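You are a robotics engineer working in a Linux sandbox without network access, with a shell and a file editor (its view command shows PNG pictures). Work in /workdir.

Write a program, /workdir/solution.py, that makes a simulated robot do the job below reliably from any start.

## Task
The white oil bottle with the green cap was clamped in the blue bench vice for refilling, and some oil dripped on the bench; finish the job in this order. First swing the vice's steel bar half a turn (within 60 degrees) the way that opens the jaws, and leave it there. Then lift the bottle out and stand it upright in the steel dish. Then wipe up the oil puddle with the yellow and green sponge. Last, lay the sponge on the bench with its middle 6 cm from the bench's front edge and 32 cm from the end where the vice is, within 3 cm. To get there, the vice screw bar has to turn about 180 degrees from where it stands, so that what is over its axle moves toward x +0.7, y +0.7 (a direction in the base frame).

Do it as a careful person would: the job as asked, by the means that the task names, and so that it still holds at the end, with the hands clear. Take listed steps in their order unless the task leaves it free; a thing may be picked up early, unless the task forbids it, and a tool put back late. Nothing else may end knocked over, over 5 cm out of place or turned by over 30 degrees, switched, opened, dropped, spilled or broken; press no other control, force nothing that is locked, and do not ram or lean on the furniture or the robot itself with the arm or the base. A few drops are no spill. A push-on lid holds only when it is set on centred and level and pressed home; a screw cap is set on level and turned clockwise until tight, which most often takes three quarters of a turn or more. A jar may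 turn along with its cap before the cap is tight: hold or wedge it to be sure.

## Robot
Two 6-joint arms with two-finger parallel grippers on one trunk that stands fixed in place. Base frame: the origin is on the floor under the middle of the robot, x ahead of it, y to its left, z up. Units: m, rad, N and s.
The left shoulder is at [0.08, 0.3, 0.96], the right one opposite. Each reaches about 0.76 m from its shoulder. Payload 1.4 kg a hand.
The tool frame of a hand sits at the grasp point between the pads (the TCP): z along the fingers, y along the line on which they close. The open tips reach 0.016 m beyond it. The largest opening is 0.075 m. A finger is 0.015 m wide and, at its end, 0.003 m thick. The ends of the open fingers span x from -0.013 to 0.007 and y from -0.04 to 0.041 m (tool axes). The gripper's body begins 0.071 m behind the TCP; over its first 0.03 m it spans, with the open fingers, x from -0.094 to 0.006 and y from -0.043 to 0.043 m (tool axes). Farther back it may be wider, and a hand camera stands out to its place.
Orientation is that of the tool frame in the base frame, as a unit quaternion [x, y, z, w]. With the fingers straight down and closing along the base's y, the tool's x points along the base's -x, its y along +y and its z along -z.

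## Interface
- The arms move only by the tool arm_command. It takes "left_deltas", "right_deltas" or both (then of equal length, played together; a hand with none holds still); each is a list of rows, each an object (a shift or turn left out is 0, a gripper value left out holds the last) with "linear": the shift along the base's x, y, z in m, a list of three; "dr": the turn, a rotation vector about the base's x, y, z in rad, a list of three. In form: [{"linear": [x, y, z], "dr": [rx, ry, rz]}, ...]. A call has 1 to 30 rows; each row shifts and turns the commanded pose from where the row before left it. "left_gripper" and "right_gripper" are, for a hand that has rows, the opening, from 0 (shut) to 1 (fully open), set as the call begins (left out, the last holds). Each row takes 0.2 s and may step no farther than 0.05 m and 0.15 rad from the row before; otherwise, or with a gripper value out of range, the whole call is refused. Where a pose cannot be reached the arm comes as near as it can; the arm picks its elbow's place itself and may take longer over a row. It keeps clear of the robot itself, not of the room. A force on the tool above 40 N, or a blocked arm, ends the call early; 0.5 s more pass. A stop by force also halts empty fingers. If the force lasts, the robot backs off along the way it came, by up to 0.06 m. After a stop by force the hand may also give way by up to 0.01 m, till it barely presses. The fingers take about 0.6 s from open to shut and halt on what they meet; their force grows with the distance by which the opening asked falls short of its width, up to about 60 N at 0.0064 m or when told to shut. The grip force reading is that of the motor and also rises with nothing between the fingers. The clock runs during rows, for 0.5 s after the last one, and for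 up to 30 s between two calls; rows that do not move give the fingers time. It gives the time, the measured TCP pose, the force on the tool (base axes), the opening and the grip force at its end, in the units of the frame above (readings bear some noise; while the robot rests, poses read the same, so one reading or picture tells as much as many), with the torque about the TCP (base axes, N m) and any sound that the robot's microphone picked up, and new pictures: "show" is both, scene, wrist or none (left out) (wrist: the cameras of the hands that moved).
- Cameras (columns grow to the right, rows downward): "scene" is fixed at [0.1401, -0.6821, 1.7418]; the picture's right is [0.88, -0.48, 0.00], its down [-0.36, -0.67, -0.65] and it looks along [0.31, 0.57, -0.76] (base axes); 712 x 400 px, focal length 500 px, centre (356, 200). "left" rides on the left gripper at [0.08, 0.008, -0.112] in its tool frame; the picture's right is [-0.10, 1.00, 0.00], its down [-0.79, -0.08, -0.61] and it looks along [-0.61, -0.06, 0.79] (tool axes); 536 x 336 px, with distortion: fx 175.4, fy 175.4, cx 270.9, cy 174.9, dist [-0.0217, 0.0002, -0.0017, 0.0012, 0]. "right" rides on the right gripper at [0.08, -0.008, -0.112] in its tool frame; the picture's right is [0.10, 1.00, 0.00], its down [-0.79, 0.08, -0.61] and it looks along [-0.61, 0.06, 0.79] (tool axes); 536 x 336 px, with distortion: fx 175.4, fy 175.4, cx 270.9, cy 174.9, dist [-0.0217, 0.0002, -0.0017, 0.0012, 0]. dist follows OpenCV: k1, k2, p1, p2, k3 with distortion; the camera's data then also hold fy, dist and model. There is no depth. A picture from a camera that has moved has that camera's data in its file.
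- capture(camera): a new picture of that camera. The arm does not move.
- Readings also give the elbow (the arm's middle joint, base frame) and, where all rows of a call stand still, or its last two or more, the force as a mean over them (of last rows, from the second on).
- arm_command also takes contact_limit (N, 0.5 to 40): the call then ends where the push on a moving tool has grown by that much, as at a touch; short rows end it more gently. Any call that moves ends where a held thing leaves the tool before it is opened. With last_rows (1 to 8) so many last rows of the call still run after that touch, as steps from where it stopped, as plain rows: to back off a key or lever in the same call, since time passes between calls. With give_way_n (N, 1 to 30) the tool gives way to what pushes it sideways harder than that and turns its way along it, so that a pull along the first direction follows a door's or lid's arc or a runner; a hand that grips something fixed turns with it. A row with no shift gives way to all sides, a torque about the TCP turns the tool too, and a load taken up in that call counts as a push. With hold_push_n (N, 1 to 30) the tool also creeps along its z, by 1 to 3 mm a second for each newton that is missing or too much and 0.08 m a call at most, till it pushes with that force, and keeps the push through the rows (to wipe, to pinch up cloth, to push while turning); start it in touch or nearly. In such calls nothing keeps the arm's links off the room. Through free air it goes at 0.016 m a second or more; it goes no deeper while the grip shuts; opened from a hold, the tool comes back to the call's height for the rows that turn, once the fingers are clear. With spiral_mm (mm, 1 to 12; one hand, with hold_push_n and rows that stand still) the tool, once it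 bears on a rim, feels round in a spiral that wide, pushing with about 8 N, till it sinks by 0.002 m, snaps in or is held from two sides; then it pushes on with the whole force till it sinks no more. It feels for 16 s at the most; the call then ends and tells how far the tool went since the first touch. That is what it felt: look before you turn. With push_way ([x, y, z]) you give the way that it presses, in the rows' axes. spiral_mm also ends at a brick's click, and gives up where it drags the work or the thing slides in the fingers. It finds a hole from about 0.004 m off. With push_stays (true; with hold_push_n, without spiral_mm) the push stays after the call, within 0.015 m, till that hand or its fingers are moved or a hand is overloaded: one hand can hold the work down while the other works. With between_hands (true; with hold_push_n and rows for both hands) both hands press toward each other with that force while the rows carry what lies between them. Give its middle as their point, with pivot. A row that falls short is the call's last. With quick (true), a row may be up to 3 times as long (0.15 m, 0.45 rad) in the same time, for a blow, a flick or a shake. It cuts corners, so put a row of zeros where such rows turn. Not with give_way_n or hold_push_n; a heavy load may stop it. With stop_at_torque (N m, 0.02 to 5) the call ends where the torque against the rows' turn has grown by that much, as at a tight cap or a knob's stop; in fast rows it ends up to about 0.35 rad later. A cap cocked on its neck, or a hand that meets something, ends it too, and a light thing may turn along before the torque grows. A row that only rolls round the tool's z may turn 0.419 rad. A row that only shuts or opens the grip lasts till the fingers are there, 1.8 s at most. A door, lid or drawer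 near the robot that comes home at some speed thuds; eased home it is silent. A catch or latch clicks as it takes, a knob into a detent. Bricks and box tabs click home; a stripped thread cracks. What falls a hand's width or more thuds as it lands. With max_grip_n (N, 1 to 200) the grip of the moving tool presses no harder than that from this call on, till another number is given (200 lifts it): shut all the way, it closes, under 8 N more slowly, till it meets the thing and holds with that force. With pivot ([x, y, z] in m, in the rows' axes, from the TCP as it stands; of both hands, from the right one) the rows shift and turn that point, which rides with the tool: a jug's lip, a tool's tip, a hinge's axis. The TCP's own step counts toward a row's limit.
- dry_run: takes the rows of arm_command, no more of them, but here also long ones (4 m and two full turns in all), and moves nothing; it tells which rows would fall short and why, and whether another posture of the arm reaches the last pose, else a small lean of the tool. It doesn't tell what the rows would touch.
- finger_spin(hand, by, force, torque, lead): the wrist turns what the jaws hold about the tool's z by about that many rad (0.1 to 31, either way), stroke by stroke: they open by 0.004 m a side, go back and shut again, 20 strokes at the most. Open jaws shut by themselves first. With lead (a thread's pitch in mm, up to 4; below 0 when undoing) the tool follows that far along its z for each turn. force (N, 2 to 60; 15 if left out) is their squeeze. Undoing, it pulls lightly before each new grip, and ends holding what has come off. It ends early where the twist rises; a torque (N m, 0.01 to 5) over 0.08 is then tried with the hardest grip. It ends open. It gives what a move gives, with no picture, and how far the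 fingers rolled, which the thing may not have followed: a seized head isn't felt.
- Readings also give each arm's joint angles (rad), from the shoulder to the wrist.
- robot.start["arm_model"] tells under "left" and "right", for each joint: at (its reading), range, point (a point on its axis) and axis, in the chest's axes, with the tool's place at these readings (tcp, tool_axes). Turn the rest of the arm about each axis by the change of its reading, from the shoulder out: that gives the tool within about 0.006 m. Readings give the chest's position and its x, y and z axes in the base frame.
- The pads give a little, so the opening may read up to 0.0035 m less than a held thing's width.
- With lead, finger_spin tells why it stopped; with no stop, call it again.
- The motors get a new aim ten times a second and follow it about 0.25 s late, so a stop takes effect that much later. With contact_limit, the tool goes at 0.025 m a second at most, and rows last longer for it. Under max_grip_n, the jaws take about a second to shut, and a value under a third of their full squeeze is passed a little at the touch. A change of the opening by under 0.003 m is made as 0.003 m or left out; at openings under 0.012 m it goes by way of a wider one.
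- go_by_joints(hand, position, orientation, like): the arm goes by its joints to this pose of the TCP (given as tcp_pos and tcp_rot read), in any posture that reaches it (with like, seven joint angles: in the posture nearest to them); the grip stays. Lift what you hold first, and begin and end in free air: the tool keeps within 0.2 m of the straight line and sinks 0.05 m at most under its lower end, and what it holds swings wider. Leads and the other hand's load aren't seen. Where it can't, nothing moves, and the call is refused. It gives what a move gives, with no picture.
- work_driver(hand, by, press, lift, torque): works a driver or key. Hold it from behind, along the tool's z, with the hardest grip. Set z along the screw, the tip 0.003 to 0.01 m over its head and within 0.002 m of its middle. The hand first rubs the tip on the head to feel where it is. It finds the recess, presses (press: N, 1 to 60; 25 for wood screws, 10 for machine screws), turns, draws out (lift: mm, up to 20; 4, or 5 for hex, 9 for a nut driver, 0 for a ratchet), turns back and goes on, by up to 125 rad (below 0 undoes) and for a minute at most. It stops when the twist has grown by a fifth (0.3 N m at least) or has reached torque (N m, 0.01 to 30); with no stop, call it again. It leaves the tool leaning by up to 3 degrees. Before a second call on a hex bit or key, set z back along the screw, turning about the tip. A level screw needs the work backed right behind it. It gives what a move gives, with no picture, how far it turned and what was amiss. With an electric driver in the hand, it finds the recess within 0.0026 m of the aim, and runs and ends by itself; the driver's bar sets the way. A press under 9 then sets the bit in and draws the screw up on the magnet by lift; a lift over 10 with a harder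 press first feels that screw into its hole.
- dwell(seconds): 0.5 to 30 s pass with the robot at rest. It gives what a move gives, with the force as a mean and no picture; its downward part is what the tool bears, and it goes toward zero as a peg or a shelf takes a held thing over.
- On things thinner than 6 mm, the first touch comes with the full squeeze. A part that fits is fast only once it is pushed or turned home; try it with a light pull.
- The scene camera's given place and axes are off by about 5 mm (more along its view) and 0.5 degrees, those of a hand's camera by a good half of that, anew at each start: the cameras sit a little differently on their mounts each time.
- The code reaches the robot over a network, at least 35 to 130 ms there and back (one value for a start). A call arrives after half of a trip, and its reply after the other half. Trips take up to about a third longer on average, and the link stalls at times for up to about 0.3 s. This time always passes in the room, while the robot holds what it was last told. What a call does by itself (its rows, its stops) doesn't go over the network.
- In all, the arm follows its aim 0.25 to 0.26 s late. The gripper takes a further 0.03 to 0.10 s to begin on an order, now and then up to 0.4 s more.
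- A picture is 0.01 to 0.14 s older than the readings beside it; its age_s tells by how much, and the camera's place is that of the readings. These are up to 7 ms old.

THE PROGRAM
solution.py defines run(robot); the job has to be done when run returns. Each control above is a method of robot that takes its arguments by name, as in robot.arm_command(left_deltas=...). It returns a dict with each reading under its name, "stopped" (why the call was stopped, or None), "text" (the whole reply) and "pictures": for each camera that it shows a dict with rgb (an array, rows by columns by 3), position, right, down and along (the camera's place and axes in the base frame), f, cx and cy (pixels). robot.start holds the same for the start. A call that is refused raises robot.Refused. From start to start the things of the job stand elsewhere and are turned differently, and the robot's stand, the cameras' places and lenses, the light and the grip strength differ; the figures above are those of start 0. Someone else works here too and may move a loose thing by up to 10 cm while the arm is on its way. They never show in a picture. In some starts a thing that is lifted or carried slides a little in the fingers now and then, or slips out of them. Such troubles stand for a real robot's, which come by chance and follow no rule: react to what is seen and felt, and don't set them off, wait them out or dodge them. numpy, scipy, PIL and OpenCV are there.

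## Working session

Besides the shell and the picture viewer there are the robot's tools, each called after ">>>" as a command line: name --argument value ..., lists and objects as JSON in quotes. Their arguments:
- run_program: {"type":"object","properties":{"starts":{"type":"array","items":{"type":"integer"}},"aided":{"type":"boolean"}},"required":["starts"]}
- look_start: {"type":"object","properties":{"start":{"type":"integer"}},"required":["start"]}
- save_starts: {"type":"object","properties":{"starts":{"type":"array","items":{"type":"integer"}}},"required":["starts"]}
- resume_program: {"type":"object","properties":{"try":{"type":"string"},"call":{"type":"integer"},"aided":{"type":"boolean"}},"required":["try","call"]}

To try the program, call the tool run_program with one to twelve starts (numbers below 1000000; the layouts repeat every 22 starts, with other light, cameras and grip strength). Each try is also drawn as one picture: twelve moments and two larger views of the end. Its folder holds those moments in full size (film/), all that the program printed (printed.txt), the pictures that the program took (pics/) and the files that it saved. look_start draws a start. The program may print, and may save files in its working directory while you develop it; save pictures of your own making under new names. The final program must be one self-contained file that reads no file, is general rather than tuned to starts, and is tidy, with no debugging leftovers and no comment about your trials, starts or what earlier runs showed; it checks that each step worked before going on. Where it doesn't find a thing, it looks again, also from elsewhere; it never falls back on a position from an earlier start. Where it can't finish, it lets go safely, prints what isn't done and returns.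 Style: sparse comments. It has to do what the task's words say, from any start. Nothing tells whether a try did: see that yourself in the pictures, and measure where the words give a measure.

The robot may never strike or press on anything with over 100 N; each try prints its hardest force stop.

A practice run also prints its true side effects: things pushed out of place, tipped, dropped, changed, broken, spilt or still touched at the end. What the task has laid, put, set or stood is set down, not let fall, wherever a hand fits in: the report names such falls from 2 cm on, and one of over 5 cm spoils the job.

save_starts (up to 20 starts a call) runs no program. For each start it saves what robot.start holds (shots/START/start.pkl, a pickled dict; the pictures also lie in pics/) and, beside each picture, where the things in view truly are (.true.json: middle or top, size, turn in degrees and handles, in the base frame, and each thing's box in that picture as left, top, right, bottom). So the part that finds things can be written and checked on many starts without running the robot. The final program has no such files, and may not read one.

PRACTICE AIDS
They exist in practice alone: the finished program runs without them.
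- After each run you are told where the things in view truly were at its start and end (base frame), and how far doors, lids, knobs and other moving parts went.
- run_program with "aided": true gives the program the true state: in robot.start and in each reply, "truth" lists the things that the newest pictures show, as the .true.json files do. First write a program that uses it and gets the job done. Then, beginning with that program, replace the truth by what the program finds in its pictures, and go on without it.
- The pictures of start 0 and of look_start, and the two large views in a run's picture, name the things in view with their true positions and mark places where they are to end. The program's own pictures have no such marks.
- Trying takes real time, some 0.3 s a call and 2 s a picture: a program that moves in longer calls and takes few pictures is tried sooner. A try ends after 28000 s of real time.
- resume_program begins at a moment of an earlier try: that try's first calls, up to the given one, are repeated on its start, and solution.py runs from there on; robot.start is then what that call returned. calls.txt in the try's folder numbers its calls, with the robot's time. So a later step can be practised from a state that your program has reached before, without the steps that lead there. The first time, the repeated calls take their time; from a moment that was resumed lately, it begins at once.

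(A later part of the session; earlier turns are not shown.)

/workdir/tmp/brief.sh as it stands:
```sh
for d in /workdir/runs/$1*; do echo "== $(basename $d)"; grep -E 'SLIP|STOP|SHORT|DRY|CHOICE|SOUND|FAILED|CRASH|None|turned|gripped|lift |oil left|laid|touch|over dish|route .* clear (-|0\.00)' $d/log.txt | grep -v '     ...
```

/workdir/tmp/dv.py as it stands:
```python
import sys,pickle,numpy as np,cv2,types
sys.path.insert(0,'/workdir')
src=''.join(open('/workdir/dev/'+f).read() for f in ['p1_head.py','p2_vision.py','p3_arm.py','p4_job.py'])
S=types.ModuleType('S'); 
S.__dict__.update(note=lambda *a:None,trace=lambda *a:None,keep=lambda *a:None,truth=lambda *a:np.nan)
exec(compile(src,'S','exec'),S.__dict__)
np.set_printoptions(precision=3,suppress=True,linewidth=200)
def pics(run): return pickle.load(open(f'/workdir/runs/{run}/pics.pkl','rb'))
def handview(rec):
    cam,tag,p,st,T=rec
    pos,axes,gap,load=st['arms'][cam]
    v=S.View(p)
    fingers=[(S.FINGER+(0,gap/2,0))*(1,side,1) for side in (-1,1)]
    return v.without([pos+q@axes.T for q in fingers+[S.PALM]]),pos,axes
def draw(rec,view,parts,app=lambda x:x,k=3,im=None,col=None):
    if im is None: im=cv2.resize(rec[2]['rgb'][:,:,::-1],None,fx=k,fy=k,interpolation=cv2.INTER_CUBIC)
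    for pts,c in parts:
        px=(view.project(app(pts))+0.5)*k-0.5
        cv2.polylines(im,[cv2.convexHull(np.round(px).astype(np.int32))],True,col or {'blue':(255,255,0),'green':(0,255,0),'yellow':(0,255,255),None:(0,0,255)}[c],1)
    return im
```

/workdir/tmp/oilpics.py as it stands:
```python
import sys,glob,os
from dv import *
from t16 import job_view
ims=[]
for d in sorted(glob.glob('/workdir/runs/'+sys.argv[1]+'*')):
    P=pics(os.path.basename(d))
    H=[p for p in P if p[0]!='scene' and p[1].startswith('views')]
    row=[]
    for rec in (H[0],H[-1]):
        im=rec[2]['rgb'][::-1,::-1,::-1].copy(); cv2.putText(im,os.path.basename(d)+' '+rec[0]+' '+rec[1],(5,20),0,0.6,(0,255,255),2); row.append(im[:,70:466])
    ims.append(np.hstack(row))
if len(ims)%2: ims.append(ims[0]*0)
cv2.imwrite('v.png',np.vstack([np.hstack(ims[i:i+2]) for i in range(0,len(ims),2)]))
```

View /workdir/runs/021_start0/film.png

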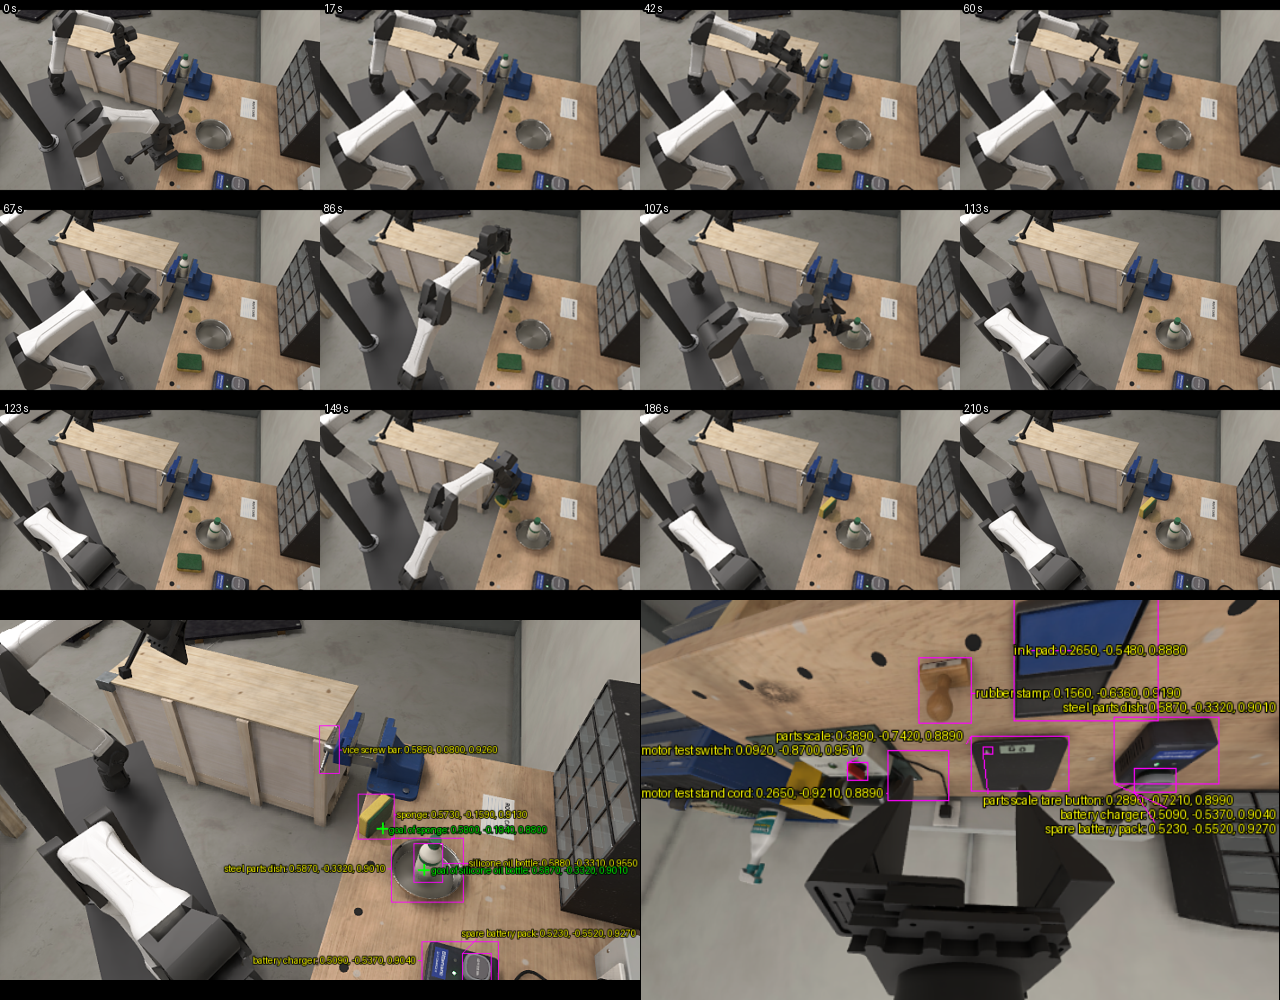

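>>> run_program --starts '[40,42,43,44,45,47,55,59,66,67,69,70]'

```text
start 40: the program ran to its end; ended at 208 s after 158 calls; force stops 0; side effects: none; picture: runs/022_start40/film.png
truly, at the start (base frame, m): vice screw bar middle [0.622, 0.043, 0.926], turned to 2880.0 degrees (shut 0.0, open 200.0); silicone oil bottle middle [0.693, -0.021, 1.004], turned -135.0 degrees; steel parts dish middle [0.637, -0.378, 0.901], turned 122.0 degrees; sponge middle [0.429, -0.373, 0.896]; ink pad middle [0.3, -0.583, 0.888], turned -135.0 degrees; battery charger middle [0.544, -0.573, 0.904], turned -135.0 degrees; spare battery pack middle [0.559, -0.587, 0.927], turned -135.0 degrees; left side bench drawer middle [0.658, -0.414, 0.741], slid to 0.0 (shut 0.0, open 0.385); vice jaw middle [0.675, -0.01, 0.95], slid to 0.048 (shut 0.0, open 0.08)
truly, at the end (base frame, m): vice screw bar middle [0.62, 0.045, 0.926], turned to 3049.2 degrees (shut 0.0, open 200.0); silicone oil bottle middle [0.637, -0.372, 0.955], turned -166.0 degrees; steel parts dish middle [0.637, -0.378, 0.901], turned 122.0 degrees; sponge middle [0.61, -0.222, 0.896]; lid middle [0.637, -0.372, 1.012], turned -166.0 degrees; ink pad middle [0.3, -0.583, 0.888], turned -135.0 degrees; battery charger middle [0.544, -0.573, 0.904], turned -135.0 degrees; spare battery pack middle [0.559, -0.587, 0.927], turned -135.0 degrees; vice jaw middle [0.673, -0.008, 0.95], slid to 0.0508 (shut 0.0, open 0.08)
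truly, parts that move: vice screw bar turns from 0 (shut) to 200 (open) degrees: 2880 at the start, 2880 to 3049.2 on the way, 3049.2 at the end; left side bench drawer slides from 0 (shut) to 385 (open) mm: 0 at the start, 0 to 0 on the way, 0 at the end; vice jaw slides from 0 (shut) to 80 (open) mm: 48 at the start, 48 to 50.8 on the way, 50.8 at the end; second right small parts cabinet drawer slides from 0 (shut) to 125 (open) mm: 0 at the start, 0 to 0 on the way, 0 at the end; top right small parts cabinet drawer slides from 0 (shut) to 125 (open) mm: 0 at the start, 0 to 0 on the way, 0 at the end; third right small parts cabinet drawer slides from 0 (shut) to 125 (open) mm: 0 at the start, 0 to 0 on the way, 0 at the end; second third small parts cabinet drawer slides from 0 (shut) to 125 (open) mm: 0 at the start, 0 to 0 on the way, 0 at the end; top third small parts cabinet drawer slides from 0 (shut) to 125 (open) mm: 0 at the start, 0 to 0 on the way, 0 at the end

start 42: the program ran to its end; ended at 202 s after 153 calls; force stops 0; side effects: none; picture: runs/022_start42/film.png
truly, at the start (base frame, m): vice screw bar middle [0.622, 0.043, 0.926], turned to 2880.0 degrees (shut 0.0, open 200.0); silicone oil bottle middle [0.693, -0.021, 1.004], turned -135.0 degrees; steel parts dish middle [0.622, -0.368, 0.901], turned -135.0 degrees; sponge middle [0.426, -0.39, 0.896]; side bench top top [0.402, -0.783, 0.88], turned -135.0 degrees; ink pad middle [0.3, -0.583, 0.888], turned -135.0 degrees; battery charger middle [0.544, -0.573, 0.904], turned -135.0 degrees; spare battery pack middle [0.559, -0.587, 0.927], turned -135.0 degrees; rubber stamp middle [0.191, -0.672, 0.919], turned -135.0 degrees; left side bench drawer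 middle [0.658, -0.414, 0.741], slid to 0.0 (shut 0.0, open 0.385); vice jaw middle [0.675, -0.01, 0.95], slid to 0.048 (shut 0.0, open 0.08)
truly, at the end (base frame, m): vice screw bar middle [0.62, 0.045, 0.926], turned to 3051.5 degrees (shut 0.0, open 200.0); silicone oil bottle middle [0.628, -0.36, 0.955], turned -165.0 degrees; steel parts dish middle [0.622, -0.368, 0.901], turned -135.0 degrees; sponge middle [0.602, -0.222, 0.896]; side bench top top [0.402, -0.783, 0.88], turned -135.0 degrees; ink pad middle [0.3, -0.583, 0.888], turned -135.0 degrees; lid middle [0.628, -0.36, 1.012], turned -165.0 degrees; battery charger middle [0.544, -0.573, 0.904], turned -135.0 degrees; spare battery pack middle [0.559, -0.587, 0.927], turned -135.0 degrees; rubber stamp middle [0.191, -0.672, 0.919], turned -135.0 degrees; parts scale tare button middle [0.325, -0.756, 0.899], slid to -0.0 (shut 0.0, open 0.002)
truly, parts that move: vice screw bar turns from 0 (shut) to 200 (open) degrees: 2880 at the start, 2880 to 3051.5 on the way, 3051.5 at the end; left side bench drawer slides from 0 (shut) to 385 (open) mm: 0 at the start, 0 to 0 on the way, 0 at the end; vice jaw slides from 0 (shut) to 80 (open) mm: 48 at the start, 48 to 50.9 on the way, 50.9 at the end; second right small parts cabinet drawer slides from 0 (shut) to 125 (open) mm: 0 at the start, 0 to 0 on the way, 0 at the end; top right small parts cabinet drawer slides from 0 (shut) to 125 (open) mm: 0 at the start, 0 to 0 on the way, 0 at the end; third right small parts cabinet drawer slides from 0 (shut) to 125 (open) mm: 0 at the start, 0 to 0 on the way, 0 at the end; second third small parts cabinet drawer slides from 0 (shut) to 125 (open) mm: 0 at the start, 0 to 0 on the way, 0 at the end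; third third small parts cabinet drawer slides from 0 (shut) to 125 (open) mm: 0 at the start, 0 to 0 on the way, 0 at the end

start 43: the program ran to its end; ended at 206 s after 150 calls; force stops 0; side effects: none; picture: runs/022_start43/film.png
truly, at the start (base frame, m): vice screw bar middle [0.622, 0.113, 0.926], turned to 2880.0 degrees (shut 0.0, open 200.0); silicone oil bottle middle [0.693, 0.049, 1.004], turned -135.0 degrees; steel parts dish middle [0.635, -0.298, 0.901], turned 141.0 degrees; sponge middle [0.472, -0.351, 0.896]; side bench top top [0.402, -0.713, 0.88], turned -135.0 degrees; ink pad middle [0.3, -0.512, 0.888], turned -135.0 degrees; battery charger middle [0.544, -0.502, 0.904], turned -135.0 degrees; rubber stamp middle [0.191, -0.601, 0.919], turned -135.0 degrees; spare battery pack middle [0.559, -0.516, 0.927], turned -135.0 degrees; vice jaw middle [0.675, 0.06, 0.95], slid to 0.048 (shut 0.0, open 0.08); left side bench drawer middle [0.658, -0.343, 0.741], slid to 0.0 (shut 0.0, open 0.385); parts scale tare button middle [0.325, -0.685, 0.899], slid to -0.0 (shut 0.0, open 0.002); parts scale middle [0.424, -0.707, 0.889], turned -135.0 degrees; lid middle [0.693, 0.049, 1.061], turned -135.0 degrees
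truly, at the end (base frame, m): vice screw bar middle [0.62, 0.115, 0.926], turned to 3048.9 degrees (shut 0.0, open 200.0); silicone oil bottle middle [0.641, -0.301, 0.955], turned -180.0 degrees; steel parts dish middle [0.635, -0.299, 0.901], turned 142.0 degrees; sponge middle [0.615, -0.159, 0.896]; side bench top top [0.402, -0.713, 0.88], turned -135.0 degrees; ink pad middle [0.3, -0.512, 0.888], turned -135.0 degrees; battery charger middle [0.544, -0.502, 0.904], turned -135.0 degrees; spare battery pack middle [0.559, -0.516, 0.927], turned -135.0 degrees; lid middle [0.641, -0.301, 1.012], turned -180.0 degrees; rubber stamp middle [0.191, -0.601, 0.919], turned -135.0 degrees; parts scale tare button middle [0.325, -0.685, 0.899], slid to -0.0 (shut 0.0, open 0.002); parts scale middle [0.424, -0.707, 0.889], turned -135.0 degrees
truly, parts that move: vice screw bar turns from 0 (shut) to 200 (open) degrees: 2880 at the start, 2880 to 3048.9 on the way, 3048.9 at the end; vice jaw slides from 0 (shut) to 80 (open) mm: 48 at the start, 48 to 50.8 on the way, 50.8 at the end; left side bench drawer slides from 0 (shut) to 385 (open) mm: 0 at the start, 0 to 0 on the way, 0 at the end; parts scale tare button slides from 0 (shut) to 2 (open) mm: -0 at the start, -0 to -0 on the way, -0 at the end; second right small parts cabinet drawer slides from 0 (shut) to 125 (open) mm: 0 at the start, 0 to 0 on the way, 0 at the end; top right small parts cabinet drawer slides from 0 (shut) to 125 (open) mm: 0 at the start, 0 to 0 on the way, 0 at the end; third right small parts cabinet drawer slides from 0 (shut) to 125 (open) mm: 0 at the start, 0 to 0 on the way, 0 at the end; second third small parts cabinet drawer slides from 0 (shut) to 125 (open) mm: 0 at the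 start, 0 to 0 on the way, 0 at the end

start 44: the program ran to its end; ended at 217 s after 161 calls; force stops 0; side effects: none; picture: runs/022_start44/film.png
truly, at the start (base frame, m): vice screw bar middle [0.587, 0.078, 0.926], turned to 2880.0 degrees (shut 0.0, open 200.0); silicone oil bottle middle [0.658, 0.014, 1.004], turned -135.0 degrees; steel parts dish middle [0.587, -0.332, 0.901], turned -135.0 degrees; sponge middle [0.433, -0.385, 0.896]; ink pad middle [0.265, -0.548, 0.888], turned -135.0 degrees; battery charger middle [0.509, -0.537, 0.904], turned -135.0 degrees; spare battery pack middle [0.523, -0.552, 0.927], turned -135.0 degrees; left side bench drawer middle [0.623, -0.379, 0.741], slid to 0.0 (shut 0.0, open 0.385); vice jaw middle [0.64, 0.025, 0.95], slid to 0.048 (shut 0.0, open 0.08); lid middle [0.658, 0.014, 1.061], turned -135.0 degrees
truly, at the end (base frame, m): vice screw bar middle [0.585, 0.08, 0.926], turned to 3050.5 degrees (shut 0.0, open 200.0); silicone oil bottle middle [0.59, -0.332, 0.955], turned 178.0 degrees; steel parts dish middle [0.587, -0.332, 0.901], turned -135.0 degrees; sponge middle [0.579, -0.184, 0.896]; lid middle [0.59, -0.332, 1.012], turned 178.0 degrees; ink pad middle [0.265, -0.548, 0.888], turned -135.0 degrees; battery charger middle [0.509, -0.537, 0.904], turned -135.0 degrees; spare battery pack middle [0.523, -0.552, 0.927], turned -135.0 degrees; vice jaw middle [0.638, 0.027, 0.95], slid to 0.0508 (shut 0.0, open 0.08)
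truly, parts that move: vice screw bar turns from 0 (shut) to 200 (open) degrees: 2880 at the start, 2880 to 3050.5 on the way, 3050.5 at the end; left side bench drawer slides from 0 (shut) to 385 (open) mm: 0 at the start, 0 to 0 on the way, 0 at the end; vice jaw slides from 0 (shut) to 80 (open) mm: 48 at the start, 48 to 50.8 on the way, 50.8 at the end; second right small parts cabinet drawer slides from 0 (shut) to 125 (open) mm: 0 at the start, 0 to 0 on the way, 0 at the end; top right small parts cabinet drawer slides from 0 (shut) to 125 (open) mm: 0 at the start, 0 to 0 on the way, 0 at the end; third right small parts cabinet drawer slides from 0 (shut) to 125 (open) mm: 0 at the start, 0 to 0 on the way, 0 at the end; second third small parts cabinet drawer slides from 0 (shut) to 125 (open) mm: 0 at the start, 0 to 0 on the way, 0 at the end; top third small parts cabinet drawer slides from 0 (shut) to 125 (open) mm: 0 at the start, 0 to 0 on the way, 0 at the end

start 45: the program ran to its end; ended at 215 s after 154 calls; force stops 0; side effects: none; picture: runs/022_start45/film.png
truly, at the start (base frame, m): vice screw bar middle [0.622, 0.043, 0.926], turned to 2880.0 degrees (shut 0.0, open 200.0); silicone oil bottle middle [0.693, -0.021, 1.004], turned -135.0 degrees; steel parts dish middle [0.622, -0.368, 0.901], turned -135.0 degrees; sponge middle [0.448, -0.339, 0.896]; side bench top top [0.402, -0.783, 0.88], turned -135.0 degrees; ink pad middle [0.3, -0.583, 0.888], turned -135.0 degrees; battery charger middle [0.544, -0.573, 0.904], turned -135.0 degrees; spare battery pack middle [0.559, -0.587, 0.927], turned -135.0 degrees; rubber stamp middle [0.191, -0.672, 0.919], turned -135.0 degrees; left side bench drawer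 middle [0.658, -0.414, 0.741], slid to 0.0 (shut 0.0, open 0.385); vice jaw middle [0.675, -0.01, 0.95], slid to 0.048 (shut 0.0, open 0.08)
truly, at the end (base frame, m): vice screw bar middle [0.62, 0.045, 0.926], turned to 3052.4 degrees (shut 0.0, open 200.0); silicone oil bottle middle [0.627, -0.372, 0.955], turned -166.0 degrees; steel parts dish middle [0.622, -0.368, 0.901], turned -135.0 degrees; sponge middle [0.612, -0.222, 0.896]; side bench top top [0.402, -0.783, 0.88], turned -135.0 degrees; ink pad middle [0.3, -0.583, 0.888], turned -135.0 degrees; lid middle [0.627, -0.372, 1.012], turned -166.0 degrees; battery charger middle [0.544, -0.573, 0.904], turned -135.0 degrees; spare battery pack middle [0.559, -0.587, 0.927], turned -135.0 degrees; rubber stamp middle [0.191, -0.672, 0.919], turned -135.0 degrees; parts scale tare button middle [0.325, -0.756, 0.899], slid to -0.0 (shut 0.0, open 0.002)
truly, parts that move: vice screw bar turns from 0 (shut) to 200 (open) degrees: 2880 at the start, 2880 to 3052.4 on the way, 3052.4 at the end; left side bench drawer slides from 0 (shut) to 385 (open) mm: 0 at the start, 0 to 0 on the way, 0 at the end; vice jaw slides from 0 (shut) to 80 (open) mm: 48 at the start, 48 to 50.9 on the way, 50.9 at the end; second right small parts cabinet drawer slides from 0 (shut) to 125 (open) mm: 0 at the start, 0 to 0 on the way, 0 at the end; top right small parts cabinet drawer slides from 0 (shut) to 125 (open) mm: 0 at the start, 0 to 0 on the way, 0 at the end; third right small parts cabinet drawer slides from 0 (shut) to 125 (open) mm: 0 at the start, 0 to 0 on the way, 0 at the end; second third small parts cabinet drawer slides from 0 (shut) to 125 (open) mm: 0 at the start, 0 to 0 on the way, 0 at the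 end; bottom right small parts cabinet drawer slides from 0 (shut) to 125 (open) mm: 0 at the start, 0 to 0 on the way, 0 at the end

start 47: the program ran to its end; ended at 195 s after 146 calls; force stops 0; side effects: none; picture: runs/022_start47/film.png
truly, at the start (base frame, m): vice screw bar middle [0.551, 0.043, 0.926], turned to 2880.0 degrees (shut 0.0, open 200.0); silicone oil bottle middle [0.621, -0.029, 1.004], turned -32.0 degrees; steel parts dish middle [0.554, -0.387, 0.901], turned -57.0 degrees; sponge middle [0.424, -0.292, 0.896]; side bench top top [0.331, -0.783, 0.88], turned -135.0 degrees; ink pad middle [0.23, -0.583, 0.888], turned -135.0 degrees; battery charger middle [0.474, -0.573, 0.904], turned -135.0 degrees; left side bench drawer middle [0.587, -0.414, 0.741], slid to 0.0 (shut 0.0, open 0.385); spare battery pack middle [0.488, -0.587, 0.927], turned -135.0 degrees; vice jaw middle [0.604, -0.01, 0.95], slid to 0.048 (shut 0.0, open 0.08); rubber stamp middle [0.12, -0.672, 0.919], turned -135.0 degrees; lid middle [0.621, -0.029, 1.061], turned -32.0 degrees
truly, at the end (base frame, m): vice screw bar middle [0.549, 0.045, 0.926], turned to 3046.4 degrees (shut 0.0, open 200.0); silicone oil bottle middle [0.555, -0.383, 0.955], turned -68.0 degrees; steel parts dish middle [0.554, -0.387, 0.901], turned -57.0 degrees; sponge middle [0.537, -0.216, 0.896]; side bench top top [0.331, -0.783, 0.88], turned -135.0 degrees; lid middle [0.555, -0.383, 1.012], turned -68.0 degrees; ink pad middle [0.23, -0.583, 0.888], turned -135.0 degrees; battery charger middle [0.474, -0.573, 0.904], turned -135.0 degrees; spare battery pack middle [0.488, -0.587, 0.927], turned -135.0 degrees; rubber stamp middle [0.12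, -0.672, 0.919], turned -135.0 degrees; left side bench drawer middle [0.587, -0.414, 0.741], slid to 0.0 (shut 0.0, open 0.385)
truly, parts that move: vice screw bar turns from 0 (shut) to 200 (open) degrees: 2880 at the start, 2880 to 3046.4 on the way, 3046.4 at the end; left side bench drawer slides from 0 (shut) to 385 (open) mm: 0 at the start, 0 to 0 on the way, 0 at the end; vice jaw slides from 0 (shut) to 80 (open) mm: 48 at the start, 48 to 50.8 on the way, 50.8 at the end; top right small parts cabinet drawer slides from 0 (shut) to 125 (open) mm: 0 at the start, 0 to 0 on the way, 0 at the end; second right small parts cabinet drawer slides from 0 (shut) to 125 (open) mm: 0 at the start, 0 to 0 on the way, 0 at the end; third right small parts cabinet drawer slides from 0 (shut) to 125 (open) mm: 0 at the start, 0 to 0 on the way, 0 at the end; second third small parts cabinet drawer slides from 0 (shut) to 125 (open) mm: 0 at the start, 0 to 0 on the way, 0 at the end; bottom right small parts cabinet drawer slides from 0 (shut) to 125 (open) mm: 0 at the start, 0 to 0 on the way, 0 at the end

start 55: the program ran to its end; ended at 217 s after 153 calls; force stops 0; side effects: none; picture: runs/022_start55/film.png
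truly, at the start (base frame, m): vice screw bar middle [0.657, 0.078, 0.926], turned to 2880.0 degrees (shut 0.0, open 200.0); silicone oil bottle middle [0.729, 0.014, 1.004], turned -135.0 degrees; steel parts dish middle [0.658, -0.332, 0.901], turned -135.0 degrees; sponge middle [0.503, -0.309, 0.896]; side bench top top [0.437, -0.748, 0.88], turned -135.0 degrees; ink pad middle [0.336, -0.548, 0.888], turned -135.0 degrees; battery charger middle [0.58, -0.537, 0.904], turned -135.0 degrees; spare battery pack middle [0.594, -0.552, 0.927], turned -135.0 degrees; left side bench drawer middle [0.693, -0.379, 0.741], slid to 0.0 (shut 0.0, open 0.385); vice jaw middle [0.71, 0.025, 0.95], slid to 0.048 (shut 0.0, open 0.08)
truly, at the end (base frame, m): vice screw bar middle [0.655, 0.08, 0.926], turned to 3056.3 degrees (shut 0.0, open 200.0); silicone oil bottle middle [0.652, -0.326, 0.955], turned -133.0 degrees; steel parts dish middle [0.658, -0.332, 0.901], turned -135.0 degrees; sponge middle [0.648, -0.185, 0.896]; side bench top top [0.437, -0.748, 0.88], turned -135.0 degrees; ink pad middle [0.336, -0.548, 0.888], turned -135.0 degrees; lid middle [0.652, -0.326, 1.012], turned -133.0 degrees; rubber stamp middle [0.226, -0.636, 0.919], turned -135.0 degrees; battery charger middle [0.58, -0.537, 0.904], turned -135.0 degrees; spare battery pack middle [0.594, -0.552, 0.927], turned -135.0 degrees; parts scale tare button middle [0.36, -0.721, 0.899], slid to -0.0 (shut 0.0, open 0.002); parts scale middle [0.46, -0.742, 0.889], turned -135.0 degrees
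truly, parts that move: vice screw bar turns from 0 (shut) to 200 (open) degrees: 2880 at the start, 2880 to 3056.3 on the way, 3056.3 at the end; left side bench drawer slides from 0 (shut) to 385 (open) mm: 0 at the start, 0 to 0 on the way, 0 at the end; vice jaw slides from 0 (shut) to 80 (open) mm: 48 at the start, 48 to 50.9 on the way, 50.9 at the end; second right small parts cabinet drawer slides from 0 (shut) to 125 (open) mm: 0 at the start, 0 to 0 on the way, 0 at the end; top right small parts cabinet drawer slides from 0 (shut) to 125 (open) mm: 0 at the start, 0 to 0 on the way, 0 at the end; third right small parts cabinet drawer slides from 0 (shut) to 125 (open) mm: 0 at the start, 0 to 0 on the way, 0 at the end; second third small parts cabinet drawer slides from 0 (shut) to 125 (open) mm: 0 at the start, 0 to 0 on the way, 0 at the end; bottom right small parts cabinet drawer slides from 0 (shut) to 125 (open) mm: 0 at the start, 0 to 0 on the way, 0 at the end

start 59: the program ran to its end; ended at 203 s after 157 calls; force stops 0; side effects: none; picture: runs/022_start59/film.png
truly, at the start (base frame, m): vice screw bar middle [0.622, 0.113, 0.926], turned to 2880.0 degrees (shut 0.0, open 200.0); silicone oil bottle middle [0.693, 0.049, 1.004], turned -135.0 degrees; steel parts dish middle [0.625, -0.315, 0.901], turned -127.0 degrees; sponge middle [0.489, -0.235, 0.896]; side bench top top [0.402, -0.713, 0.88], turned -135.0 degrees; ink pad middle [0.3, -0.512, 0.888], turned -135.0 degrees; battery charger middle [0.544, -0.502, 0.904], turned -135.0 degrees; rubber stamp middle [0.191, -0.601, 0.919], turned -135.0 degrees; spare battery pack middle [0.559, -0.516, 0.927], turned -135.0 degrees; vice jaw middle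 [0.675, 0.06, 0.95], slid to 0.048 (shut 0.0, open 0.08); left side bench drawer middle [0.658, -0.343, 0.741], slid to 0.0 (shut 0.0, open 0.385); parts scale middle [0.424, -0.707, 0.889], turned -135.0 degrees; lid middle [0.693, 0.049, 1.061], turned -135.0 degrees
truly, at the end (base frame, m): vice screw bar middle [0.62, 0.115, 0.926], turned to 3045.4 degrees (shut 0.0, open 200.0); silicone oil bottle middle [0.627, -0.305, 0.955], turned -150.0 degrees; steel parts dish middle [0.625, -0.315, 0.901], turned -127.0 degrees; sponge middle [0.61, -0.151, 0.896]; side bench top top [0.402, -0.713, 0.88], turned -135.0 degrees; ink pad middle [0.3, -0.512, 0.888], turned -135.0 degrees; lid middle [0.627, -0.305, 1.012], turned -150.0 degrees; battery charger middle [0.544, -0.502, 0.904], turned -135.0 degrees; spare battery pack middle [0.559, -0.516, 0.927], turned -135.0 degrees; rubber stamp middle [0.191, -0.601, 0.919], turned -135.0 degrees; parts scale tare button middle [0.325, -0.685, 0.899], slid to -0.0 (shut 0.0, open 0.002); parts scale middle [0.424, -0.707, 0.889], turned -135.0 degrees
truly, parts that move: vice screw bar turns from 0 (shut) to 200 (open) degrees: 2880 at the start, 2880 to 3045.4 on the way, 3045.4 at the end; vice jaw slides from 0 (shut) to 80 (open) mm: 48 at the start, 48 to 50.8 on the way, 50.8 at the end; left side bench drawer slides from 0 (shut) to 385 (open) mm: 0 at the start, 0 to 0 on the way, 0 at the end; second right small parts cabinet drawer slides from 0 (shut) to 125 (open) mm: 0 at the start, 0 to 0 on the way, 0 at the end; top right small parts cabinet drawer slides from 0 (shut) to 125 (open) mm: 0 at the start, 0 to 0 on the way, 0 at the end; third right small parts cabinet drawer slides from 0 (shut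) to 125 (open) mm: 0 at the start, 0 to 0 on the way, 0 at the end; second third small parts cabinet drawer slides from 0 (shut) to 125 (open) mm: 0 at the start, 0 to 0 on the way, 0 at the end; bottom right small parts cabinet drawer slides from 0 (shut) to 125 (open) mm: 0 at the start, 0 to 0 on the way, 0 at the end

start 66: the program ran to its end; ended at 224 s after 158 calls; force stops 0; side effects: none; picture: runs/022_start66/film.png
truly, at the start (base frame, m): vice screw bar middle [0.587, 0.078, 0.926], turned to 2880.0 degrees (shut 0.0, open 200.0); silicone oil bottle middle [0.658, 0.014, 1.004], turned -135.0 degrees; steel parts dish middle [0.587, -0.332, 0.901], turned -135.0 degrees; sponge middle [0.433, -0.385, 0.896]; battery charger middle [0.509, -0.537, 0.904], turned -135.0 degrees; spare battery pack middle [0.523, -0.552, 0.927], turned -135.0 degrees; left side bench drawer middle [0.623, -0.379, 0.741], slid to 0.0 (shut 0.0, open 0.385); vice jaw middle [0.64, 0.025, 0.95], slid to 0.048 (shut 0.0, open 0.08); lid middle [0.658, 0.014, 1.061], turned -135.0 degrees
truly, at the end (base frame, m): vice screw bar middle [0.585, 0.08, 0.926], turned to 3049.9 degrees (shut 0.0, open 200.0); silicone oil bottle middle [0.586, -0.329, 0.955], turned 179.0 degrees; steel parts dish middle [0.587, -0.332, 0.901], turned -135.0 degrees; sponge middle [0.578, -0.184, 0.896]; lid middle [0.586, -0.329, 1.012], turned 179.0 degrees; ink pad middle [0.265, -0.548, 0.888], turned -135.0 degrees; battery charger middle [0.509, -0.537, 0.904], turned -135.0 degrees; spare battery pack middle [0.523, -0.552, 0.927], turned -135.0 degrees; vice jaw middle [0.638, 0.027, 0.95], slid to 0.0508 (shut 0.0, open 0.08)
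truly, parts that move: vice screw bar turns from 0 (shut) to 200 (open) degrees: 2880 at the start, 2880 to 3049.9 on the way, 3049.9 at the end; left side bench drawer slides from 0 (shut) to 385 (open) mm: 0 at the start, 0 to 0 on the way, 0 at the end; vice jaw slides from 0 (shut) to 80 (open) mm: 48 at the start, 48 to 50.8 on the way, 50.8 at the end; second right small parts cabinet drawer slides from 0 (shut) to 125 (open) mm: 0 at the start, 0 to 0 on the way, 0 at the end; top right small parts cabinet drawer slides from 0 (shut) to 125 (open) mm: 0 at the start, 0 to 0 on the way, 0 at the end; third right small parts cabinet drawer slides from 0 (shut) to 125 (open) mm: 0 at the start, 0 to 0 on the way, 0 at the end; second third small parts cabinet drawer slides from 0 (shut) to 125 (open) mm: 0 at the start, 0 to 0 on the way, 0 at the end; top third small parts cabinet drawer slides from 0 (shut) to 125 (open) mm: 0 at the start, 0 to 0 on the way, 0 at the end

start 67: the program ran to its end; ended at 221 s after 163 calls; force stops 0; side effects: none; picture: runs/022_start67/film.png
truly, at the start (base frame, m): vice screw bar middle [0.622, 0.043, 0.926], turned to 2880.0 degrees (shut 0.0, open 200.0); silicone oil bottle middle [0.693, -0.021, 1.004], turned -135.0 degrees; steel parts dish middle [0.622, -0.368, 0.901], turned -135.0 degrees; sponge middle [0.448, -0.339, 0.896]; ink pad middle [0.3, -0.583, 0.888], turned -135.0 degrees; battery charger middle [0.544, -0.573, 0.904], turned -135.0 degrees; spare battery pack middle [0.559, -0.587, 0.927], turned -135.0 degrees; left side bench drawer middle [0.658, -0.414, 0.741], slid to 0.0 (shut 0.0, open 0.385); vice jaw middle [0.675, -0.01, 0.95], slid to 0.048 (shut 0.0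, open 0.08)
truly, at the end (base frame, m): vice screw bar middle [0.62, 0.045, 0.926], turned to 3050.2 degrees (shut 0.0, open 200.0); silicone oil bottle middle [0.627, -0.363, 0.955], turned -165.0 degrees; steel parts dish middle [0.622, -0.368, 0.901], turned -135.0 degrees; sponge middle [0.607, -0.22, 0.896]; lid middle [0.627, -0.363, 1.012], turned -165.0 degrees; ink pad middle [0.3, -0.583, 0.888], turned -135.0 degrees; battery charger middle [0.544, -0.573, 0.904], turned -135.0 degrees; spare battery pack middle [0.559, -0.587, 0.927], turned -135.0 degrees; vice jaw middle [0.673, -0.008, 0.95], slid to 0.0508 (shut 0.0, open 0.08)
truly, parts that move: vice screw bar turns from 0 (shut) to 200 (open) degrees: 2880 at the start, 2880 to 3050.2 on the way, 3050.2 at the end; left side bench drawer slides from 0 (shut) to 385 (open) mm: 0 at the start, 0 to 0 on the way, 0 at the end; vice jaw slides from 0 (shut) to 80 (open) mm: 48 at the start, 48 to 50.8 on the way, 50.8 at the end; second right small parts cabinet drawer slides from 0 (shut) to 125 (open) mm: 0 at the start, 0 to 0 on the way, 0 at the end; top right small parts cabinet drawer slides from 0 (shut) to 125 (open) mm: 0 at the start, 0 to 0 on the way, 0 at the end; third right small parts cabinet drawer slides from 0 (shut) to 125 (open) mm: 0 at the start, 0 to 0 on the way, 0 at the end; second third small parts cabinet drawer slides from 0 (shut) to 125 (open) mm: 0 at the start, 0 to 0 on the way, 0 at the end; top third small parts cabinet drawer slides from 0 (shut) to 125 (open) mm: 0 at the start, 0 to 0 on the way, 0 at the end

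start 69: the program ran to its end; ended at 247 s after 162 calls; force stops 0; side effects: none; picture: runs/022_start69/film.png
truly, at the start (base frame, m): vice screw bar middle [0.551, 0.043, 0.926], turned to 2880.0 degrees (shut 0.0, open 200.0); silicone oil bottle middle [0.621, -0.029, 1.004], turned -32.0 degrees; steel parts dish middle [0.554, -0.387, 0.901], turned -57.0 degrees; sponge middle [0.424, -0.292, 0.896]; battery charger middle [0.474, -0.573, 0.904], turned -135.0 degrees; left side bench drawer middle [0.587, -0.414, 0.741], slid to 0.0 (shut 0.0, open 0.385); spare battery pack middle [0.488, -0.587, 0.927], turned -135.0 degrees; vice jaw middle [0.604, -0.01, 0.95], slid to 0.048 (shut 0.0, open 0.08); lid middle [0.621, -0.029, 1.061], turned -32.0 degrees
truly, at the end (base frame, m): vice screw bar middle [0.549, 0.045, 0.926], turned to 3047.7 degrees (shut 0.0, open 200.0); silicone oil bottle middle [0.559, -0.377, 0.955], turned -67.0 degrees; steel parts dish middle [0.554, -0.387, 0.901], turned -57.0 degrees; sponge middle [0.542, -0.223, 0.896]; side bench top top [0.331, -0.783, 0.88], turned -135.0 degrees; rubber stamp middle [0.12, -0.672, 0.919], turned -135.0 degrees; ink pad middle [0.23, -0.583, 0.888], turned -135.0 degrees; parts scale tare button middle [0.254, -0.756, 0.899], slid to -0.0 (shut 0.0, open 0.002); motor test switch middle [0.057, -0.905, 0.951], turned to 0.0 degrees (shut 0.0, open 60.0); parts scale middle [0.354, -0.778, 0.889], turned -135.0 degrees
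truly, parts that move: vice screw bar turns from 0 (shut) to 200 (open) degrees: 2880 at the start, 2880 to 3047.7 on the way, 3047.7 at the end; left side bench drawer slides from 0 (shut) to 385 (open) mm: 0 at the start, 0 to 0 on the way, 0 at the end; vice jaw slides from 0 (shut) to 80 (open) mm: 48 at the start, 48 to 50.8 on the way, 50.8 at the end; motor test switch turns from 0 (shut) to 60 (open) degrees: 0 at the start, 0 to 0 on the way, 0 at the end; top right small parts cabinet drawer slides from 0 (shut) to 125 (open) mm: 0 at the start, 0 to 0 on the way, 0 at the end; second right small parts cabinet drawer slides from 0 (shut) to 125 (open) mm: 0 at the start, 0 to 0 on the way, 0 at the end; third right small parts cabinet drawer slides from 0 (shut) to 125 (open) mm: 0 at the start, 0 to 0 on the way, 0 at the end; top third small parts cabinet drawer slides from 0 (shut) to 125 (open) mm: 0 at the start, 0 to 0 on the way, 0 at the end

start 70: the program ran to its end; ended at 197 s after 151 calls; force stops 0; side effects: none; picture: runs/022_start70/film.png
truly, at the start (base frame, m): vice screw bar middle [0.622, 0.043, 0.926], turned to 2880.0 degrees (shut 0.0, open 200.0); silicone oil bottle middle [0.693, -0.021, 1.004], turned -135.0 degrees; steel parts dish middle [0.622, -0.368, 0.901], turned -135.0 degrees; sponge middle [0.452, -0.39, 0.896]; side bench top top [0.402, -0.783, 0.88], turned -135.0 degrees; ink pad middle [0.3, -0.583, 0.888], turned -135.0 degrees; battery charger middle [0.544, -0.573, 0.904], turned -135.0 degrees; spare battery pack middle [0.559, -0.587, 0.927], turned -135.0 degrees; rubber stamp middle [0.191, -0.672, 0.919], turned -135.0 degrees; left side bench drawer middle [0.658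, -0.414, 0.741], slid to 0.0 (shut 0.0, open 0.385); vice jaw middle [0.675, -0.01, 0.95], slid to 0.048 (shut 0.0, open 0.08)
truly, at the end (base frame, m): vice screw bar middle [0.62, 0.045, 0.926], turned to 3054.2 degrees (shut 0.0, open 200.0); silicone oil bottle middle [0.627, -0.36, 0.955], turned -166.0 degrees; steel parts dish middle [0.622, -0.368, 0.901], turned -135.0 degrees; sponge middle [0.602, -0.218, 0.896]; side bench top top [0.402, -0.783, 0.88], turned -135.0 degrees; ink pad middle [0.3, -0.583, 0.888], turned -135.0 degrees; lid middle [0.627, -0.36, 1.012], turned -166.0 degrees; battery charger middle [0.544, -0.573, 0.904], turned -135.0 degrees; spare battery pack middle [0.559, -0.587, 0.927], turned -135.0 degrees; rubber stamp middle [0.191, -0.672, 0.919], turned -135.0 degrees; parts scale tare button middle [0.325, -0.756, 0.899], slid to -0.0 (shut 0.0, open 0.002)
truly, parts that move: vice screw bar turns from 0 (shut) to 200 (open) degrees: 2880 at the start, 2880 to 3054.2 on the way, 3054.2 at the end; left side bench drawer slides from 0 (shut) to 385 (open) mm: 0 at the start, 0 to 0 on the way, 0 at the end; vice jaw slides from 0 (shut) to 80 (open) mm: 48 at the start, 48 to 50.9 on the way, 50.9 at the end; second right small parts cabinet drawer slides from 0 (shut) to 125 (open) mm: 0 at the start, 0 to 0 on the way, 0 at the end; top right small parts cabinet drawer slides from 0 (shut) to 125 (open) mm: 0 at the start, 0 to 0 on the way, 0 at the end; third right small parts cabinet drawer slides from 0 (shut) to 125 (open) mm: 0 at the start, 0 to 0 on the way, 0 at the end; second third small parts cabinet drawer slides from 0 (shut) to 125 (open) mm: 0 at the start, 0 to 0 on the way, 0 at the end; bottom right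 small parts cabinet drawer slides from 0 (shut) to 125 (open) mm: 0 at the start, 0 to 0 on the way, 0 at the end
```

```bash
cd /workdir; sh tmp/brief.sh 022 'SLIP|SHORT|STOPPED|FAILED|SOUND|CRASH|CHOICE|oil left|laid|clear -' | cut -c1-140; cd tmp; python3 oilpics.py 022
```

```text
== 022_start40
[142 186] oil left 0
[156 206] laid [-1.3 -2.5 0. ]
== 022_start42
[139 182] oil left 0
[153 202] laid [-1.7 -8. 0. ]
== 022_start43
[134 182] oil left 0
[150 206] laid [4.9 -8.8 0. ]
== 022_start44
[144 195] oil left 0
[159 215] laid [0.303 0.207 0. ]
== 022_start45
[138 193] oil left 0
[154 215] laid [1.563 -0.904 0. ]
== 022_start47
[130 174] oil left 0
[146 195] laid [2.1 -1. 0. ]
== 022_start55
[136 193] oil left 0
[153 217] laid [2.4 -2. 0. ]
== 022_start59
[143 184] oil left 0
[157 203] laid [5. -3.6 0. ]
== 022_start66
[140 199] oil left 0
[156 221] laid [1.2 2.2 0. ]
== 022_start67
[146 197] oil left 0
[161 218] laid [-4. 1.5 0. ]
== 022_start69
[145 217] oil left 0
[160 242] laid [3. -1.5 0. ]
== 022_start70
[136 177] oil left 0
[151 197] laid [-0.594 -0.508 0. ]
```

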